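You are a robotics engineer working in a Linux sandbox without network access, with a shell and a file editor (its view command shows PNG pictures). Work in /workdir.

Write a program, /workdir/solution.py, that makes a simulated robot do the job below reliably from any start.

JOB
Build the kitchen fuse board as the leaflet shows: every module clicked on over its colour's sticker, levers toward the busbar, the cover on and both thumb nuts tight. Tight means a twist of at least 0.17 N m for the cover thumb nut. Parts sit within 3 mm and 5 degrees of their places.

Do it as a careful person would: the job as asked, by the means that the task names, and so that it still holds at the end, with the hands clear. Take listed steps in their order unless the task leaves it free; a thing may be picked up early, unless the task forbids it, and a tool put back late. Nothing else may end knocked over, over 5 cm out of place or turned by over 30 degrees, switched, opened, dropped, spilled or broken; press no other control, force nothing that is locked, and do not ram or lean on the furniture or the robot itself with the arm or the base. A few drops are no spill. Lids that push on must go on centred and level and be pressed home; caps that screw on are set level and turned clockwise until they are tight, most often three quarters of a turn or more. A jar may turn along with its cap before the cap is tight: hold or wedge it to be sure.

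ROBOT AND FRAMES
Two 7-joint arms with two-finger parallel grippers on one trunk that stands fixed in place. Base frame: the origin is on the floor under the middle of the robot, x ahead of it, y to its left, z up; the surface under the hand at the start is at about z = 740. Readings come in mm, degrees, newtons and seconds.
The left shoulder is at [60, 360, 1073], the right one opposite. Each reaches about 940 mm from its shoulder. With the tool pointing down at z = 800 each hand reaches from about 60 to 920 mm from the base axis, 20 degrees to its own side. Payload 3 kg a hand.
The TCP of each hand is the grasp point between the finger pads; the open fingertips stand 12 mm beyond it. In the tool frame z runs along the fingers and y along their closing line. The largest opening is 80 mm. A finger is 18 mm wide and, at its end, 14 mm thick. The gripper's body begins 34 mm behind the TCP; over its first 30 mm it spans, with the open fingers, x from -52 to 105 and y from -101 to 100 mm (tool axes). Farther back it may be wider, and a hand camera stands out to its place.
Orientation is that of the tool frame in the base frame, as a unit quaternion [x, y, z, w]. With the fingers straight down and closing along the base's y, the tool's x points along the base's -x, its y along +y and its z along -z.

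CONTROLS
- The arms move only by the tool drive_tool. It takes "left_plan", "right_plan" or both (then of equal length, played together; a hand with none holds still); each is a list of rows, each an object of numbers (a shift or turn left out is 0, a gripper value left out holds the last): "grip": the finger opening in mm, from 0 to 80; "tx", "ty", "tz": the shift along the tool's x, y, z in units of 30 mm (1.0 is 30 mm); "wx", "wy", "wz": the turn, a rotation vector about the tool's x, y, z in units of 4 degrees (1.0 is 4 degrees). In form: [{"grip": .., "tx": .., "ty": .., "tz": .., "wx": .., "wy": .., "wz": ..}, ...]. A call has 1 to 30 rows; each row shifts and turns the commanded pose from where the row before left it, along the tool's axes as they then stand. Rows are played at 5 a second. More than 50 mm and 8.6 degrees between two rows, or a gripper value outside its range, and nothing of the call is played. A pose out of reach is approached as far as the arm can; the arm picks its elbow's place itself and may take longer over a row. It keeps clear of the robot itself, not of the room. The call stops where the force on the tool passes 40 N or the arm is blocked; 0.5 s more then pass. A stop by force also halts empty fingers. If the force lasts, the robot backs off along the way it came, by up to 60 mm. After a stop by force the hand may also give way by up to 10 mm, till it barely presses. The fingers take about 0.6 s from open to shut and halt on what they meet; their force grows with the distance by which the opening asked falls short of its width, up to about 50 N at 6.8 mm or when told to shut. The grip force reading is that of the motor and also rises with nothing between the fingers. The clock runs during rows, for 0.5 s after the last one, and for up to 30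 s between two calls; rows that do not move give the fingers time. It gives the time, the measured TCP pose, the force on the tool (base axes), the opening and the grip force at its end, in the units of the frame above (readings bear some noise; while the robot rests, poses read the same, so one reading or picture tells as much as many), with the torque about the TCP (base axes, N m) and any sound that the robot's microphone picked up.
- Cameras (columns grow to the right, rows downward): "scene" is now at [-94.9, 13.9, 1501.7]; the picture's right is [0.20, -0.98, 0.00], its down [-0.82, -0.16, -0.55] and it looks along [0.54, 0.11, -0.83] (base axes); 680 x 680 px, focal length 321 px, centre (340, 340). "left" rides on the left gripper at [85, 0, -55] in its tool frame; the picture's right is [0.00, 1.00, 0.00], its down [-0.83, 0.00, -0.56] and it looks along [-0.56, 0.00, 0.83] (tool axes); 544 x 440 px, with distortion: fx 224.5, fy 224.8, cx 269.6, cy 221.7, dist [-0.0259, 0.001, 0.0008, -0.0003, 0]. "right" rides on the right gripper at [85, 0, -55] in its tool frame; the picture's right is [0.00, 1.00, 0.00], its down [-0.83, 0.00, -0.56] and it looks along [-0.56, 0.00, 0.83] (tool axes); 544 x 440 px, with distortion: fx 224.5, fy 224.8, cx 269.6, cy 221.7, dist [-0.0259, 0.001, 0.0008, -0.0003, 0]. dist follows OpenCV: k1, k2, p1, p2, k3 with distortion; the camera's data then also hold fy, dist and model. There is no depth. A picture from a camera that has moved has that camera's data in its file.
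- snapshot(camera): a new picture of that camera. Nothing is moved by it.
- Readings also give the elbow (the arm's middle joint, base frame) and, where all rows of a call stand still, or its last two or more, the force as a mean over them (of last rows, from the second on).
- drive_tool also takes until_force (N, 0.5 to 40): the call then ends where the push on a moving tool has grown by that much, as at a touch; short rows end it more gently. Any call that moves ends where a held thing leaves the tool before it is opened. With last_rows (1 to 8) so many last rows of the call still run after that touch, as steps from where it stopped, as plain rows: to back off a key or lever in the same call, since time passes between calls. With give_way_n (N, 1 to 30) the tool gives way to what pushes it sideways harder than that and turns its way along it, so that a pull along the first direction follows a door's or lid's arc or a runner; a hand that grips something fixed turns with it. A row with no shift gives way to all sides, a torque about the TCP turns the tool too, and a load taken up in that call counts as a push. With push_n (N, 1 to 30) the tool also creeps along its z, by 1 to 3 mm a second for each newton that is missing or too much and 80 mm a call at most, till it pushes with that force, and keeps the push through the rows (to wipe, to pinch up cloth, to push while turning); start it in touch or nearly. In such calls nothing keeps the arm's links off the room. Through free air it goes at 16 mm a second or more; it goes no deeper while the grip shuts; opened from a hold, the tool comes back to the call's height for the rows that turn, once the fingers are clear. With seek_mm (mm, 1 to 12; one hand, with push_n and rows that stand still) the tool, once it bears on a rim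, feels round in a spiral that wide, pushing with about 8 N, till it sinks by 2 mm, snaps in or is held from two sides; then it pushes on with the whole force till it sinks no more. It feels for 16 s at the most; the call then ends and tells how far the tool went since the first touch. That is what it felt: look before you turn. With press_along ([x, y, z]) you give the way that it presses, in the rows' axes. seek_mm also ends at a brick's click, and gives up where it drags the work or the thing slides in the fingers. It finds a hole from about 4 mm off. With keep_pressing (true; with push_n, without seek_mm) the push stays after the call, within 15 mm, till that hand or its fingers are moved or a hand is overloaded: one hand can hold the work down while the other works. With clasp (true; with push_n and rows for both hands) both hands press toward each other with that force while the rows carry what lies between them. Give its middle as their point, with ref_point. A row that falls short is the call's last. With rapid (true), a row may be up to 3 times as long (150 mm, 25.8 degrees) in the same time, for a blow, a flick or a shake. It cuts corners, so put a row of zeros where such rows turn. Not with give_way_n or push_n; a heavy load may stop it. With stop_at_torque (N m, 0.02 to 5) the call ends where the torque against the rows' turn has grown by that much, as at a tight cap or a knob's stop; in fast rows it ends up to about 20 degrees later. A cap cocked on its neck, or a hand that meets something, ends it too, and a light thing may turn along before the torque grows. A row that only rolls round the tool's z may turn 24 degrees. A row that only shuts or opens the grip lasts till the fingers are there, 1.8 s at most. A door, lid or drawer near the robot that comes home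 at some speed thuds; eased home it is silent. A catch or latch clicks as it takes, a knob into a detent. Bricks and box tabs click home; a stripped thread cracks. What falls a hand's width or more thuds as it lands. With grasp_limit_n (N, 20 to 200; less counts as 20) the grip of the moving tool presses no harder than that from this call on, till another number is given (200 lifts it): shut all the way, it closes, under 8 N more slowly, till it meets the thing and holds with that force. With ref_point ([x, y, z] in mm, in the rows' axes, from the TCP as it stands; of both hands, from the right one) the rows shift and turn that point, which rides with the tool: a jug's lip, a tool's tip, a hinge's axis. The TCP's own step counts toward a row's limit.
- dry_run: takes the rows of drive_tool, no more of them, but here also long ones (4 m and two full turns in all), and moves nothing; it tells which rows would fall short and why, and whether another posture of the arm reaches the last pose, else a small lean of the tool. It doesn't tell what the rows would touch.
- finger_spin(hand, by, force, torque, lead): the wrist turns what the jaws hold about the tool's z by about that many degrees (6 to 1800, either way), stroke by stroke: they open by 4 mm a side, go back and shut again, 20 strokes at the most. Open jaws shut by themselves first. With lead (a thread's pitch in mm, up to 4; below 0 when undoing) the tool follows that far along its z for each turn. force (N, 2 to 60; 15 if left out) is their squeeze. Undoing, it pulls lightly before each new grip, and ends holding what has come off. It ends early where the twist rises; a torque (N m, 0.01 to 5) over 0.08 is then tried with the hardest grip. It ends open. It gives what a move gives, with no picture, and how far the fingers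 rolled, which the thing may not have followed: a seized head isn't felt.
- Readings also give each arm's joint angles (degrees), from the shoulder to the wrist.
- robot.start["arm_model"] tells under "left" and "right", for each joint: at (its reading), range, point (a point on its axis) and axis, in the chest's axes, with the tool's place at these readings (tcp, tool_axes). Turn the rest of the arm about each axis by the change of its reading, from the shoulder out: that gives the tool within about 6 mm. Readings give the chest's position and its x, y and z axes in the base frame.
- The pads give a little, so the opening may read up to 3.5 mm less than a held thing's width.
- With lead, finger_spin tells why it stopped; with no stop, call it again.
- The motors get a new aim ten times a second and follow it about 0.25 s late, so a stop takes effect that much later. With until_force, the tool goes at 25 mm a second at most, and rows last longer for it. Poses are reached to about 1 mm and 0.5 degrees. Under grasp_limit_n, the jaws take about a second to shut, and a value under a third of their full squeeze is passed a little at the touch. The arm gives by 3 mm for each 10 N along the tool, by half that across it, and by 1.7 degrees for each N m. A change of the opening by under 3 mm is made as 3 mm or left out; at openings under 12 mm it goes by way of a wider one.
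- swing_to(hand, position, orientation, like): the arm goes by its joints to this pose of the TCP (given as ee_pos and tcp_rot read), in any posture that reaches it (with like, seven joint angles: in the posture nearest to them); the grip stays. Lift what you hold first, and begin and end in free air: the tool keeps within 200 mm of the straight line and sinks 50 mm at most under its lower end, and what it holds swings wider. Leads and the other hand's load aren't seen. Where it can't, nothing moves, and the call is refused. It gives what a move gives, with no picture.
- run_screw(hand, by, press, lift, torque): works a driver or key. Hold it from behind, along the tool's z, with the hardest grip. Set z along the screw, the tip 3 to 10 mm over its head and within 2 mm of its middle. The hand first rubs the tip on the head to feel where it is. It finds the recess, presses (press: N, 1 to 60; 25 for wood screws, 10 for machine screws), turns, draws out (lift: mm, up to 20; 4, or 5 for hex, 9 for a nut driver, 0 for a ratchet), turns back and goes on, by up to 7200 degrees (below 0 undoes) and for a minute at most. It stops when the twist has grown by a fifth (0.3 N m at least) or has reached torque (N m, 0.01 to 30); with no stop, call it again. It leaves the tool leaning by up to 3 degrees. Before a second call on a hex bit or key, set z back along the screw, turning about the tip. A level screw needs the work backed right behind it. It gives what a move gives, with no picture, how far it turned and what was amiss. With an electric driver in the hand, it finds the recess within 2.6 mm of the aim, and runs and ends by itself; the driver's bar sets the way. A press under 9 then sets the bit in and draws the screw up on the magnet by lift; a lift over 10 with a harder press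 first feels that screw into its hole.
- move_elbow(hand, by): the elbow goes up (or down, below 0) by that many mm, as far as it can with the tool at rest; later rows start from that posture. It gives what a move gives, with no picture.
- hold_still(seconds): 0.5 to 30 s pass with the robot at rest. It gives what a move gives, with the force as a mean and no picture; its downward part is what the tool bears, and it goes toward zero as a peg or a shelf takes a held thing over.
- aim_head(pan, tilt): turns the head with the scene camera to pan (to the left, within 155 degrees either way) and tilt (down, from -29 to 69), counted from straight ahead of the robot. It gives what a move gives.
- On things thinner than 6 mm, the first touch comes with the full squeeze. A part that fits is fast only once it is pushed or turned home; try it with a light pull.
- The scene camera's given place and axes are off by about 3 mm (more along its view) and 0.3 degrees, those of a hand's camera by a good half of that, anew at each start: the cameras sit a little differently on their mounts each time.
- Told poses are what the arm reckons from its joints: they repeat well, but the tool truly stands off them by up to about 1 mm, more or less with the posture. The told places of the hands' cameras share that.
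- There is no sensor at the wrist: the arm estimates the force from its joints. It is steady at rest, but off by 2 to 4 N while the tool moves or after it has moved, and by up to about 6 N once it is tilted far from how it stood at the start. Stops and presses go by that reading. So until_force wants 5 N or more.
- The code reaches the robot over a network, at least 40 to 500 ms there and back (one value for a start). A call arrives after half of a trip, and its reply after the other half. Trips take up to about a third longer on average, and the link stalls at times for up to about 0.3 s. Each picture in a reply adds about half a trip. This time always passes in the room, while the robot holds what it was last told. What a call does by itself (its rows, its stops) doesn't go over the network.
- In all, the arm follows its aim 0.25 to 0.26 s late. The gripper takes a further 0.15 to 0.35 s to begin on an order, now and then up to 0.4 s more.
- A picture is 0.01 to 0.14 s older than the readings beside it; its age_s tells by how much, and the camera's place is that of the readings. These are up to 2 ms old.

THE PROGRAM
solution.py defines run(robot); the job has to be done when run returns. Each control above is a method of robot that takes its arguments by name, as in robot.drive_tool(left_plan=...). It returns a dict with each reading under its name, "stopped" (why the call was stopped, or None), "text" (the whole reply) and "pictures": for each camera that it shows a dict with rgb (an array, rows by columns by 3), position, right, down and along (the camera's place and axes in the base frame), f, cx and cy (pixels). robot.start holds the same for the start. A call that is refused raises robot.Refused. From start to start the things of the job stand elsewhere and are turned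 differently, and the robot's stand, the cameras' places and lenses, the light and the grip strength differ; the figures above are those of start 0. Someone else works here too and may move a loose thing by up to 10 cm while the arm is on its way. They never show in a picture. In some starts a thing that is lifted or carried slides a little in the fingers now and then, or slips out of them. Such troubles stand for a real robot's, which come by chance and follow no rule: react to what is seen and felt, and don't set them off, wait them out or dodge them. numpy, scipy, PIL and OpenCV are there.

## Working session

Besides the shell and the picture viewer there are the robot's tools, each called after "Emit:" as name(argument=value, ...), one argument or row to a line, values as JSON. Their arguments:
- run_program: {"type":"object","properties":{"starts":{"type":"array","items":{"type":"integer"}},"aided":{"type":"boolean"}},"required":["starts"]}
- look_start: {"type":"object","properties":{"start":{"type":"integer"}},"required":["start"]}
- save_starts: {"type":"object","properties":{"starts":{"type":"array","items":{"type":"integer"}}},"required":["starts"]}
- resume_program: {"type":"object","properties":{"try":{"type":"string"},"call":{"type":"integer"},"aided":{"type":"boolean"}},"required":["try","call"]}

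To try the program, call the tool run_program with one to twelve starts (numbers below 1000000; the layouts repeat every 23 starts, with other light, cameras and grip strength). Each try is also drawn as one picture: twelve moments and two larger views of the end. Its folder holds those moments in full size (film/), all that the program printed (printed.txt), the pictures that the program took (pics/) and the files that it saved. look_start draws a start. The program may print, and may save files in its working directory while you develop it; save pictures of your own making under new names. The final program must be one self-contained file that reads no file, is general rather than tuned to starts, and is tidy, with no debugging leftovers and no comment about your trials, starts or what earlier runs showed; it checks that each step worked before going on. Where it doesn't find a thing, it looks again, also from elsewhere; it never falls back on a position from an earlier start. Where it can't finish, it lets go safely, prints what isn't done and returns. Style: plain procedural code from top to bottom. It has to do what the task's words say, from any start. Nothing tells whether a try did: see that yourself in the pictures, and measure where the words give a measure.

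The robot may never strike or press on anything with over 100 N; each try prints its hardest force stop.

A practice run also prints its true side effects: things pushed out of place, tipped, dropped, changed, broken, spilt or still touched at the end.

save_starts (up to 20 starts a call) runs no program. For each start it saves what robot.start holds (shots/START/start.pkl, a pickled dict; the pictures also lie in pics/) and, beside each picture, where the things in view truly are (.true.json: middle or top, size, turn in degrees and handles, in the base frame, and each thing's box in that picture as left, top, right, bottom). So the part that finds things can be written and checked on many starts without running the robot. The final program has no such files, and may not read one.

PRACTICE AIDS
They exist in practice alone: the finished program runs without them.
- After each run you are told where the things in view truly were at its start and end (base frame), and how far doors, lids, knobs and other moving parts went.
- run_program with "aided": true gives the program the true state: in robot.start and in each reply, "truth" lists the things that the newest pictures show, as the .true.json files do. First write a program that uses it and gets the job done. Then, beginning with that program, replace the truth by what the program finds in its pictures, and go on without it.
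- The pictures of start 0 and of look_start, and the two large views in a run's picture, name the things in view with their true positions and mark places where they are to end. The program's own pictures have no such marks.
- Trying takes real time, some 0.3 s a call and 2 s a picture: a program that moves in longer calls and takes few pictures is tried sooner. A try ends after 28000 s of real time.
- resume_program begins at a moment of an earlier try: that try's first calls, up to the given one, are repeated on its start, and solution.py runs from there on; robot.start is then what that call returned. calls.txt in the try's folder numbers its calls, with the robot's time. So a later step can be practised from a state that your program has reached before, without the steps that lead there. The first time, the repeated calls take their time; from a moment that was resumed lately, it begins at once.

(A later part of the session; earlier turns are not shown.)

```bash
cd /workdir && ls -la . src exp tools runs && cat src/*.py && cat exp/dev.py
```

```text
.:
total 52
drwxr-xr-x 10 agent agent 4096 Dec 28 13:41 .
drwxr-xr-x 22 root  root  4096 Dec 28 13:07 ..
drwxr-xr-x  2 agent agent 4096 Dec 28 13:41 exp
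drwxr-xr-x  2 agent agent 4096 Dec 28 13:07 pics
drwxr-xr-x  6 agent agent 4096 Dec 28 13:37 runs
drwxr-xr-x 25 agent agent 4096 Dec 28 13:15 shots
-rw-r--r--  1 agent agent 6068 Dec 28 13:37 solution.py
drwxr-xr-x  2 agent agent 4096 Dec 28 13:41 src
drwxr-xr-x  3 agent agent 4096 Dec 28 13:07 start0
drwxr-xr-x  2 agent agent 4096 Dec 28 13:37 tools
drwxr-xr-x  2 agent agent 4096 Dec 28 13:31 view

exp:
total 32
drwxr-xr-x  2 agent agent 4096 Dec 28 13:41 .
drwxr-xr-x 10 agent agent 4096 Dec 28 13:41 ..
-rw-r--r--  1 agent agent  912 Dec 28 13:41 dev.py
-rw-r--r--  1 agent agent  769 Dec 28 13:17 e1.py
-rw-r--r--  1 agent agent  977 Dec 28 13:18 e2.py
-rw-r--r--  1 agent agent 1313 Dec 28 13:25 e3.py
-rw-r--r--  1 agent agent 3559 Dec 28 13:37 e4.py
-rw-r--r--  1 agent agent 2509 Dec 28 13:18 lib0.py

runs:
total 24
drwxr-xr-x  6 agent agent 4096 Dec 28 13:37 .
drwxr-xr-x 10 agent agent 4096 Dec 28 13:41 ..
drwxr-xr-x  4 agent agent 4096 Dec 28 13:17 003_start0
drwxr-xr-x  4 agent agent 4096 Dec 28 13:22 004_start0
drwxr-xr-x  4 agent agent 4096 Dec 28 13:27 005_start0
drwxr-xr-x  4 agent agent 4096 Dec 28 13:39 006_start0

src:
total 24
drwxr-xr-x  2 agent agent 4096 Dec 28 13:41 .
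drwxr-xr-x 10 agent agent 4096 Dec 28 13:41 ..
-rw-r--r--  1 agent agent  392 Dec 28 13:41 00_head.py
-rw-r--r--  1 agent agent 1102 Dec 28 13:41 10_geometry.py
-rw-r--r--  1 agent agent 5407 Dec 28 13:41 40_arm.py

tools:
total 48
drwxr-xr-x  2 agent agent 4096 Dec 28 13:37 .
drwxr-xr-x 10 agent agent 4096 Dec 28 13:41 ..
-rw-r--r--  1 agent agent 1066 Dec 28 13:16 cam.py
-rw-r--r--  1 agent agent 1534 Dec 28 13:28 crop.py
-rw-r--r--  1 agent agent 6046 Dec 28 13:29 fit.py
-rw-r--r--  1 agent agent  691 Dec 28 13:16 list.py
-rw-r--r--  1 agent agent 2032 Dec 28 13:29 mcase.py
-rw-r--r--  1 agent agent 2794 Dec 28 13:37 mfinger.py
-rw-r--r--  1 agent agent  574 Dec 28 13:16 mont.py
-rw-r--r--  1 agent agent 2591 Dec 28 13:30 mparts.py
-rw-r--r--  1 agent agent  231 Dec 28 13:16 zoom.py
"""Builds the kitchen fuse board in the leaflet's order."""
import cv2
import numpy as np
from scipy.spatial.transform import Rotation

JOB = {}                                   # all that is known during one run
SIDE = {'left': 1, 'right': -1}
SHOULDER = (60.0, 360.0)
EASY_LOW = np.array([-150, -90, -150, 30, -150, -25, -209.0])
EASY_HIGH = np.array([150, 95, 150, 168, 150, 170, 119.0])

# ---------------------------------------------------------------- poses (4 x 4, mm and degrees)

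def frame(at=(0, 0, 0), turn=(0, 0, 0)):
    """Pose from a place and a rotation vector."""
    pose = np.eye(4)
    pose[:3, :3] = Rotation.from_rotvec(turn, degrees=True).as_matrix()
    pose[:3, 3] = at
    return pose


def flat(x, y, z, yaw=0.0):
    return frame((x, y, z), (0, 0, yaw))


def raised(pose, dz):
    return frame((0, 0, dz)) @ pose


def apply(pose, points):
    return np.asarray(points, float) @ np.swapaxes(pose[..., :3, :3], -1, -2) + pose[..., None, :3, 3]


def rotation_vector(pose):
    return Rotation.from_matrix(pose[..., :3, :3]).as_rotvec(degrees=True)


def wrap(angle):
    return (angle + 180.0) % 360.0 - 180.0


def hand_pose(at, yaw, pitch=0.0):
    """Tool pointing down, closing line level. A positive pitch lifts the camera's side."""
    return flat(*at, yaw) @ frame(turn=(0, 180 + pitch, 0))


def yaw_pitch(tool):
    yaw = np.degrees(np.arctan2(-tool[..., 0, 1], tool[..., 1, 1]))
    return yaw, np.degrees(np.arctan2(tool[..., 2, 0], -tool[..., 2, 2]))

# ---------------------------------------------------------------- arm kinematics

def forward(hand, joints):
    """Tool poses, joint axes and joint places for an array of joint readings."""
    model = JOB['arms'][hand]
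    pose = np.tile(JOB['chest'], (len(joints), 1, 1))
    axes, places = [], []
    for k in range(7):
        axis, point = np.array(model['axis'][k]), np.array(model['point'][k])
        axes.append(pose[:, :3, :3] @ axis)
        places.append(pose[:, :3, :3] @ point + pose[:, :3, 3])
        step = np.tile(np.eye(4), (len(joints), 1, 1))
        turn = np.outer(joints[:, k] - model['at'][k], axis / np.linalg.norm(axis))
        step[:, :3, :3] = Rotation.from_rotvec(turn, degrees=True).as_matrix()
        step[:, :3, 3] = point - step[:, :3, :3] @ point
        pose = pose @ step
    tool = np.eye(4)
    tool[:3, :3], tool[:3, 3] = np.array(model['tool_axes']).T, model['tcp']
    return pose @ tool, np.stack(axes, 1), np.stack(places, 1)


def bearing(hand, tool):
    offset = tool[..., :2, 3] - [SHOULDER[0], SIDE[hand] * SHOULDER[1]]
    return np.degrees(np.arctan2(offset[..., 1], offset[..., 0]))


def inverse(hand, tools):
    """Elbow-up joint angles for an array of tool poses, and how easy each is (degrees to spare, below 0: out of reach)."""
    low, high = np.array(JOB['arms'][hand]['range']).T
    low, high = np.maximum(low, EASY_LOW), np.minimum(high, EASY_HIGH)
    azimuth, yaw = bearing(hand, tools), yaw_pitch(tools)[0]
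    joints = np.tile([0.0, 25, 0, 105, 0, 50, 0], (len(tools), 1))
    joints[:, 0] = -SIDE[hand] * azimuth
    middle = (low[6] + high[6]) / 2
    joints[:, 6] = middle + wrap(SIDE[hand] * (yaw - azimuth) - middle)
    for _ in range(25):
        pose, axes, places = forward(hand, joints)
        miss = np.c_[(tools[:, :3, 3] - pose[:, :3, 3]) / 300,
                     np.radians(rotation_vector(tools[:, :3, :3] @ np.swapaxes(pose[:, :3, :3], 1, 2)))]
        jacobian = np.concatenate([np.cross(axes, pose[:, None, :3, 3] - places) / 300, axes], 2)
        jacobian[:, 2] = 0
        normal = np.swapaxes(jacobian, 1, 2) @ jacobian + 0.002 * np.eye(6)
        step = np.degrees(jacobian @ np.linalg.solve(normal, miss[..., None]))[..., 0]
        joints = np.clip(joints + step * np.minimum(1, 20 / (abs(step).max(1, keepdims=True) + 1e-9)), low, high)
    spare = np.minimum(joints - low, high - joints).min(1)
    return joints, np.where(np.linalg.norm(miss, axis=1) < 0.005, spare, -1.0)


# ---------------------------------------------------------------- moving

def call(control, **arguments):
    JOB['reply'] = getattr(JOB['robot'], control)(**arguments)
    return JOB['reply']


def tool_now(hand):
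    pose = frame(JOB['reply'][hand + '_ee_pos'])
    pose[:3, :3] = Rotation.from_quat(JOB['reply'][hand + '_tcp_rot']).as_matrix()
    return pose


def joints_now(hand):
    return np.array(JOB['reply'][hand + '_joint angles'])


def opening(hand):
    return JOB['reply'][hand + '_opening']


def rows_through(poses):
    rows = []
    for here, there in zip(poses, poses[1:]):
        step = np.linalg.inv(here) @ there
        values = np.r_[step[:3, 3] / 30, rotation_vector(step) / 4]
        rows.append(dict(zip(('tx', 'ty', 'tz', 'wx', 'wy', 'wz'), map(float, values))))
    return rows


def line(start, end, step=45.0, roll=None):
    """Poses along a straight line; roll is the turn about the vertical, where it is not the shortest."""
    if roll is None:
        roll = wrap(yaw_pitch(end)[0] - yaw_pitch(start)[0])
    rest = rotation_vector(np.linalg.inv(flat(0, 0, 0, roll) @ start) @ end)
    shift = end[:3, 3] - start[:3, 3]
    count = int(max(1, np.ceil(np.linalg.norm(shift) / step), np.ceil(np.hypot(roll, np.linalg.norm(rest)) / 8.0)))
    poses = []
    for share in np.linspace(0, 1, count + 1):
        pose = flat(0, 0, 0, roll * share) @ start @ frame(turn=rest * share)
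        pose[:3, 3] = start[:3, 3] + shift * share
        poses.append(pose)
    return poses


def drive(hand, poses, grip=None, **options):
    """Plays a path; True if it ran to its end."""
    rows = rows_through(poses)
    if grip is not None:
        rows[0]['grip'] = float(grip)
    for first in range(0, len(rows), 30):
        reply = call('drive_tool', **{hand + '_plan': rows[first:first + 30]}, **options)
        if reply['stopped'] or 'out of reach' in reply['text']:
            return False
    return True


def move(hand, goal, step=45.0, **options):
    return drive(hand, line(tool_now(hand), goal, step), **options)


def set_grip(hand, width, **options):
    call('drive_tool', **{hand + '_plan': [{'grip': float(width)}]}, **options)


def swing(hand, goal):
    joints, _ = inverse(hand, goal[None])
    quaternion = Rotation.from_matrix(goal[:3, :3]).as_quat()
    try:
        reply = call('swing_to', hand=hand, position=goal[:3, 3].tolist(), orientation=quaternion.tolist(),
                     like=joints[0].tolist())
    except JOB['robot'].Refused:
        return False
    return not reply['stopped']


def roll_to(hand, start, start_joints, goal):
    """The turn about the vertical from start to goal that keeps the wrist within its range."""
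    joints, _ = inverse(hand, goal[None])
    expected = SIDE[hand] * (joints[0, 6] - start_joints[6]) + bearing(hand, goal) - bearing(hand, start)
    return expected + wrap(yaw_pitch(goal)[0] - yaw_pitch(start)[0] - expected)

import json, pickle
np.set_printoptions(precision=1, suppress=True, linewidth=200)
def begin(robot):
    JOB.update(robot=robot, reply=robot.start, arms=pickle.loads(ARMS) if 'arm_model' not in robot.start else robot.start['arm_model'])
    c=frame(robot.start['chest position']); c[:3,:3]=np.array(robot.start['chest axes']).T; JOB['chest']=c
def rep(tag,h='left'):
    r=JOB['reply']; ex=[l[:110] for l in r['text'].split('\n') if not any(l.startswith(k) for k in('left_','right_','chest','head','t:','left joints','right joints','stops so far'))]
    print('##',tag,'t',r['t'],r[h+'_ee_pos'],'F',r[h+'_contact_force'],'op',r[h+'_opening'],ex)
def keep(name,c='left'):
    pic=JOB['robot'].snapshot(camera=c)['pictures'][c]
    cv2.imwrite(name+'.png',pic['rgb'][:,:,::-1])
    json.dump({k:(v.tolist() if hasattr(v,'tolist') else v) for k,v in pic.items() if k!='rgb'},open(name+'.json','w'))
    return pic
```

```bash
cd /workdir && cat tools/fit.py tools/mfinger.py tools/cam.py tools/crop.py tools/mont.py
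```

```text
import sys; sys.path.insert(0,'/workdir/tools')
from crop import *
from scipy.spatial.transform import Rotation as Rot
np.set_printoptions(precision=2, suppress=True, linewidth=200)
CAMR=np.array([[0,1,0],[-.8290,0,-.5592],[-.5592,0,.8290]])  # rows: right, down, along in tool axes
def rv(w): return Rot.from_rotvec(w,degrees=True).as_matrix()
def B(x0,x1,y0,y1,z0,z1,c='w'): return (min(x0,x1),min(y0,y1),min(z0,z1),max(x0,x1),max(y0,y1),max(z0,z1),c)
def arr(bx): return np.array([b[:6] for b in bx],float).reshape(-1,2,3)
def samples(bx,sp=2.0):
    A=arr(bx); cols=np.array([b[6] for b in bx]+['']); out=[]
    solid=(A[:,1]-A[:,0]).min(1)>0.05
    for i,(lo,hi) in enumerate(A):
        for a in range(3):
            L=hi[a]-lo[a]
            if L<1.5: continue
            n=max(1,int((L-1)/sp)); b,c=(a+1)%3,(a+2)%3
            for sb in (0,1):
                for sc in (0,1):
                    if (sb and hi[b]-lo[b]<.05) or (sc and hi[c]-lo[c]<.05): continue
                    for t in (np.arange(n)+.5)/n:
                        f=np.zeros(3); f[a]=(0.5+t*(L-1))/L; f[b]=sb; f[c]=sc; out.append((i,a,*f))
    S=np.array(out); idx=S[:,0].astype(int); ax=S[:,1].astype(int); P=A[idx,0]+S[:,2:]*(A[idx,1]-A[idx,0])
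    E=np.eye(3); q=[]
    for sb,sc in ((1,1),(1,-1),(-1,-1),(-1,1)):
        Q=P+.12*(sb*E[(ax+1)%3]+sc*E[(ax+2)%3]); ins=((Q[:,None]>A[:,0])&(Q[:,None]<A[:,1])).all(2)&solid
        q.append(np.where(ins.any(1),ins.argmax(1),-1))
    q=np.array(q).T; n=(q>=0).sum(1); cq=cols[q]
    two=np.array([len(set(r))>2 for r in cq])
    keep=(n==1)|(n==3)|((n==2)&two)|~solid[idx]
    return idx[keep],ax[keep],S[keep,2:]
def points(bx,s):
    A=arr(bx); return A[s[0],0]+s[2]*(A[s[0],1]-A[s[0],0])
def hidden(P,c,A,m=-.1):
    A=A[(A[:,1]-A[:,0]).min(1)>.05]
    d=(c-P)[:,None]; d=np.where(abs(d)<1e-9,1e-9,d)
    t0=(A[:,0]-m-P[:,None])/d; t1=(A[:,1]+m-P[:,None])/d
    lo=np.minimum(t0,t1).max(2); hi=np.maximum(t0,t1).min(2)
    return ((hi>np.maximum(lo,0))&(lo<1)).any(1)
def fingers(g):
    return arr([B(-10,10,s*(g/2),s*(g/2+14),-6,12) for s in (1,-1)]+[B(-11,11,s*(g/2+7),s*(g/2+27),-40,-5) for s in (1,-1)]+[B(-20,20,-102,102,-100,-36)])
def prj(p,C):
    x=C[:,0]/C[:,2]; y=C[:,1]/C[:,2]; k1,k2,p1,p2,k3=p.get('dist',np.zeros(5)); r=x*x+y*y; s=1+r*(k1+r*(k2+r*k3))
    return np.c_[p['f']*(x*s+2*p1*x*y+p2*(r+2*x*x))+p['cx']-.5,p.get('fy',p['f'])*(y*s+p1*(r+2*y*y)+2*p2*x*y)+p['cy']-.5]
def peaks(p,uv,nrm,R):
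    if 'fl' not in p: p['fl']=cv2.GaussianBlur(p['rgb'].astype(np.float32),(0,0),.6)
    s=np.arange(-R-1,R+1.01,.5); tg=nrm[:,::-1]*[1,-1]; pr=0
    for t in (-1,0,1):
        G=(uv[:,None]+s[None,:,None]*nrm[:,None]+t*tg[:,None]).astype(np.float32)
        pr=pr+cv2.remap(p['fl'],G[...,0],G[...,1],cv2.INTER_CUBIC,borderMode=cv2.BORDER_REPLICATE)/3
    g=np.linalg.norm(pr[:,2:]-pr[:,:-2],axis=2); s=s[1:-1]
    a,b,c=g[:,:-2],g[:,1:-1],g[:,2:]; ok=(b>a)&(b>=c)&(b>3)
    pos=s[1:-1]+.25*(a-c)/np.minimum(a-2*b+c,-1e-6)
    return np.where(ok,pos,99),np.where(ok,b/(b+15),0)
def bundle(model,dims,pose,pics,cal=None,fitcal=False,viewsig=.4,sched=(3,2,1.5,1,.7,.5,.5,.4),grip=80,free=None,posesig=(5,5,1,.2,.2,3),verbose=True,dimsig=3,sp=2.0,occl=True):
    names=[k for k in dims if free is None or k in free]; nd=len(names); nv=len(pics)
    x=np.zeros(nd+12+6*nv); cal=np.zeros(6) if cal is None else np.array(cal)
    sig=np.r_[np.full(nd,dimsig),posesig,np.array([2,2,2,.3,.3,.3])*(1 if fitcal else 1e-4),np.tile(np.array([1,1,1,.1,.1,.1])*viewsig,nv)]
    def D(x): return {**dims,**{k:dims[k]+x[i] for i,k in enumerate(names)}}
    def T(x): return pose[0]+x[nd:nd+3],rv(x[nd+3:nd+6])@pose[1]
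    def C(x,v):
        p=pics[v]; A=p.setdefault('A',axes(p)); Rt=A.T@CAMR; c=cal+x[nd+6:nd+12]; e=x[nd+12+6*v:nd+18+6*v]
        return p['position']+Rt@c[:3]+e[:3],(rv(e[3:])@Rt@rv(c[3:])@Rt.T@A.T).T,Rt
    def px(x,v,P):
        t,R=T(x); c,A,_=C(x,v); return prj(pics[v],(P@R.T+t-c)@A.T)
    for sg in sched:
        bx=model(D(x)); s=samples(bx,sp); P=points(bx,s); H=np.diag(1/sig**2); g=-x/sig**2; res=[]; keep=[]
        dP=[(points(model(D(x+.01*np.eye(len(x))[i])),s)-P) for i in range(nd)]
        for v,p in enumerate(pics):
            t,R=T(x); c,A,Rt=C(x,v); W=P@R.T+t; uv=px(x,v,P); gr=grip[v] if hasattr(grip,'__len__') else grip
            ok=(((W-c)@A[2])>20)&(uv>5).all(1)&(uv<[538,380]).all(1)&~hidden(P,(c-t)@R,arr(bx))
            if occl: ok&=~hidden((W-c)@Rt+[85,0,-55],np.array([85,0,-55.]),fingers(gr),2)
            tg=px(x,v,P+np.eye(3)[s[1]]*.1)-uv; ln=np.linalg.norm(tg,axis=1); ok&=ln>.04
            if ok.sum()<5: keep.append(np.zeros((0,2))); continue
            n=(tg/np.maximum(ln,1e-9)[:,None])[ok][:,::-1]*[1,-1]; uv=uv[ok]
            pos,st=peaks(p,uv,n,int(2.5*sg+1)); w=st*np.exp(-.5*(pos/sg)**2); ws=w.sum(1); d=(w*pos).sum(1)/(ws+1e-9); wt=ws/(ws+.1)*st.max(1)
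            J=np.zeros((len(uv),len(x)))
            for i in range(nd): J[:,i]=((px(x,v,P[ok]+dP[i][ok])-uv)*n).sum(1)/.01
            for i in list(range(nd,nd+12))+list(range(nd+12+6*v,nd+18+6*v)): J[:,i]=((px(x+.01*np.eye(len(x))[i],v,P[ok])-uv)*n).sum(1)/.01
            wt=wt/max(sg,.7)**2/3; H+=J.T@(J*wt[:,None]); g+=J.T@(wt*d); res.append((wt*d*d).sum()/wt.sum()); keep.append(uv)
        x=x+np.linalg.solve(H,g)
    sd=np.sqrt(np.diag(np.linalg.inv(H)))
    if verbose:
        print('rms',np.sqrt(np.mean(res)).round(2),'pose',T(x)[0],Rot.from_matrix(T(x)[1]).as_euler('xyz',degrees=True),'cal',cal+x[nd+6:nd+12])
        print(' '.join('%s=%.2f(%.2f)'%(k,dims[k]+x[i],sd[i]) for i,k in enumerate(names)))
    return dict(dims=D(x),pose=T(x),cal=cal+x[nd+6:nd+12],uv=keep,views=x[nd+12:].reshape(-1,6))
def overlay(p,uv,size=600,gamma=.6):
    lo=uv.min(0)-8; hi=uv.max(0)+8; s=size/(hi-lo).max()
    M=np.array([[s,0,-s*lo[0]],[0,s,-s*lo[1]]]); im=cv2.warpAffine((255*(p['rgb']/255)**gamma).astype(np.uint8),M,tuple(((hi-lo)*s).astype(int)),flags=cv2.INTER_CUBIC)
    for q in (uv-lo)*s: cv2.circle(im,(int(q[0]*16),int(q[1]*16)),12,(255,0,0),-1,cv2.LINE_AA,4)
    return im
from fit import *
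import pickle
from scipy.optimize import least_squares
def segs(d):
    g=type('o',(),d)
    return np.array([[(g.x,1.5,g.zt),(g.x,g.w-1,g.zt)],[(g.x,g.p,g.zt-1.5),(g.x,g.p,g.z0+1.5)],[(g.x,g.w,g.zt-1.5),(g.x,g.w,g.z0+1.5)],
      [(g.x-1.5,g.p2,g.z0),(g.xb+3,g.p2,g.z0)],[(g.xb,1.5,g.z0),(g.xb,g.p-3,g.z0)],[(g.x,3,g.z0),(g.x,g.p-1,g.z0)],
      [(g.x,g.a0,-8),(10,g.a1,-20)]])
D=dict(x=9,zt=9.2,w=14.2,p=9.1,p2=8,z0=-5.6,xb=-8.1,a0=17,a1=24)
pics=[]
for s in range(23):
    d=pickle.load(open(f'shots/{s}/start.pkl','rb'))
    for h in('left','right'): pics.append((d['pictures'][h],80,len(pics)))
for j,g in ((6,40.5),(4,10.5),(3,10.5)): pics.append((load(f'runs/005_start0/f{j}.png'),g,1))
t=np.linspace(0,1,10)[:,None]
def pts(d,g):
    S=segs(d); P=(S[:,0,None]*(1-t)+S[:,1,None]*t).reshape(-1,3); T=np.repeat(S[:,1]-S[:,0],10,0)
    P=P+[0,g/2,0]; return np.r_[P,P*[1,-1,1]],np.r_[T,T*[1,-1,1]]
def px(p,P,c): return prj(p,(P-[85,0,-55]-c[:3])@rv(c[3:])@CAMR.T)
names=list(D); x=np.zeros(len(names)+46*6); nd=len(names)
sig=np.r_[np.full(nd,1.),np.tile([2,2,2,.17,.17,.17],46)]
DD=lambda x:{k:D[k]+x[i] for i,k in enumerate(names)}
# coarse start
for p,g,v in pics[:46]:
    P,T=pts(D,g); best=[]
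    im=cv2.GaussianBlur(p['rgb'].astype(np.float32).mean(2),(0,0),1); gx=cv2.Sobel(im,-1,1,0)/8; gy=cv2.Sobel(im,-1,0,1)/8
    c=np.zeros(6); uv=px(p,P,c); tg=px(p,P+T*.01,c)-uv; n=tg[:,::-1]*[1,-1]/np.linalg.norm(tg,axis=1)[:,None]
    r=np.arange(-7,7.1,.5); C=np.stack(np.meshgrid(r,r,r),-1).reshape(-1,3)
    U=prj(p,((P-[85,0,-55])[None]-C[:,None]).reshape(-1,3)@CAMR.T).reshape(len(C),-1,2).astype(np.float32)
    a=abs(cv2.remap(gx,U[...,0],U[...,1],1)*n[:,0]+cv2.remap(gy,U[...,0],U[...,1],1)*n[:,1]); sc=(a/(a+8)).mean(1)
    x[nd+6*v:nd+6*v+3]=C[sc.argmax()]
for sg in (2,1.5,1.5,1,1,1,.7,.7,.7,.7):
    H=np.diag(1/sig**2); gr=-x/sig**2; res=[]
    for p,g,v in pics:
        f=lambda x:px(p,pts(DD(x),g)[0],x[nd+6*v:nd+6*v+6])
        P,T=pts(DD(x),g); uv=f(x); tg=px(p,P+T*.01,x[nd+6*v:nd+6*v+6])-uv; n=tg[:,::-1]*[1,-1]/np.linalg.norm(tg,axis=1)[:,None]
        pos,st=peaks(p,uv,n,int(2.5*sg+1)); w=st*np.exp(-.5*(pos/sg)**2); ws=w.sum(1); d=(w*pos).sum(1)/(ws+1e-9); wt=ws/(ws+.1)*st.max(1)
        I=list(range(nd))+list(range(nd+6*v,nd+6*v+6)); J=np.array([((f(x+.01*np.eye(len(x))[i])-uv)*n).sum(1)/.01 for i in I]).T
        H[np.ix_(I,I)]+=J.T@(J*wt[:,None]); gr[I]+=J.T@(wt*d); res.append(np.r_[(wt*d*d).reshape(2,7,10).sum((0,2))/wt.reshape(2,7,10).sum((0,2))])
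    x+=np.linalg.solve(H,gr)
print({k:round(v,2) for k,v in DD(x).items()},np.sqrt(np.nanmean(res,0)))
C=x[nd:].reshape(-1,6); print(C[:6],C.mean(0),C.std(0))
save('view/a.png',grid([overlay(pics[i][0],px(pics[i][0],pts(DD(x),pics[i][1])[0],C[pics[i][2]]),900) for i in (0,9,20,46)],2))
import json,numpy as np,cv2
def load(png):
    j=json.load(open(png[:-4]+'.json')); p={k:(np.array(v,float) if isinstance(v,list) else v) for k,v in j.items()}
    p['rgb']=cv2.imread(png)[:,:,::-1].copy(); return p
def KD(p):
    return np.array([[p['f'],0,p['cx']],[0,p.get('fy',p['f']),p['cy']],[0,0,1.]]),np.array(p.get('dist',np.zeros(5)),float)
def axes(p):
    A=np.array([p['right'],p['down'],p['along']]); u,s,vt=np.linalg.svd(A); return u@vt
def rays(p,uv):
    K,D=KD(p); n=cv2.undistortPoints(np.array(uv,float).reshape(-1,1,2),K,D).reshape(-1,2)
    return np.c_[n,np.ones(len(n))]@axes(p)
def onz(p,uv,z):
    r=rays(p,uv); return p['position']+r*((z-p['position'][2])/r[:,2])[:,None]
def proj(p,X):
    K,D=KD(p); c=(np.array(X,float).reshape(-1,3)-p['position'])@axes(p).T
    return cv2.projectPoints(c,np.zeros(3),np.zeros(3),K,D)[0].reshape(-1,2)
def tri(obs):
    A=np.zeros((3,3));b=np.zeros(3)
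    for p,uv in obs:
        r=rays(p,[uv])[0];r/=np.linalg.norm(r);M=np.eye(3)-np.outer(r,r);A+=M;b+=M@p['position']
    return np.linalg.solve(A,b)
import sys; sys.path.insert(0,'/workdir/tools')
from cam import *
def crop(png,X,half_mm,size=380,gamma=0.6,up=True):
    "virtual camera aimed at X, z up"
    p=load(png) if isinstance(png,str) else png
    d=np.array(X,float)-p['position']; D=np.linalg.norm(d); a=d/D
    dn=np.array([0,0,-1.]) if abs(a[2])<0.97 else axes(p)[1]
    r=np.cross(dn,a); r/=np.linalg.norm(r); dn=np.cross(a,r)
    g=np.linspace(-half_mm,half_mm,size); U,V=np.meshgrid(g,g)
    P=np.array(X)+U[...,None]*r+V[...,None]*dn
    uv=proj(p,P.reshape(-1,3)).reshape(size,size,2).astype(np.float32)
    im=cv2.remap(p['rgb'],uv[...,0],uv[...,1],cv2.INTER_CUBIC)
    im=(255*(im/255.)**gamma).astype(np.uint8)
    v=dict(position=p['position'],right=r,down=dn,along=a,f=D*(size-1)/2/half_mm,cx=(size-1)/2,cy=(size-1)/2,rgb=im)
    return v
def grid(ims,cols):
    H=max(i.shape[0] for i in ims);W=max(i.shape[1] for i in ims)
    M=np.zeros(((len(ims)+cols-1)//cols*H,cols*W,3),np.uint8)
    for k,i in enumerate(ims): M[k//cols*H:k//cols*H+i.shape[0],k%cols*W:k%cols*W+i.shape[1]]=i
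    return M
def save(f,im): cv2.imwrite(f,np.ascontiguousarray(im[:,:,::-1]))
def Rz(a):
    c,s=np.cos(np.radians(a)),np.sin(np.radians(a)); return np.array([[c,-s,0],[s,c,0],[0,0,1]])
def ortho(p,o,yaw,z,x0,x1,y0,y1,s):
    U,V=np.meshgrid(np.arange(x0,x1,1/s),np.arange(y1,y0,-1/s))
    P=np.stack([U,V,0*U],-1)@Rz(yaw).T+[o[0],o[1],z]
    uv=proj(p,P.reshape(-1,3)).reshape(*U.shape,2).astype(np.float32)
    return cv2.remap(p['rgb'],uv[...,0],uv[...,1],cv2.INTER_CUBIC)
import sys,cv2,numpy as np
# mont.py out cols scale files...
out=sys.argv[1]; cols=int(sys.argv[2]); s=float(sys.argv[3])
ims=[cv2.resize(cv2.imread(f),None,fx=s,fy=s,interpolation=cv2.INTER_CUBIC if s>1 else cv2.INTER_AREA) for f in sys.argv[4:]]
H=max(i.shape[0] for i in ims);W=max(i.shape[1] for i in ims)
rows=(len(ims)+cols-1)//cols
M=np.zeros((rows*H,cols*W,3),np.uint8)
for k,i in enumerate(ims):
    cv2.putText(i,sys.argv[4+k].split('/')[-1][:-4],(4,14),0,0.45,(0,255,255),1)
    M[k//cols*H:k//cols*H+i.shape[0],k%cols*W:k%cols*W+i.shape[1]]=i
cv2.imwrite(out,M)
```

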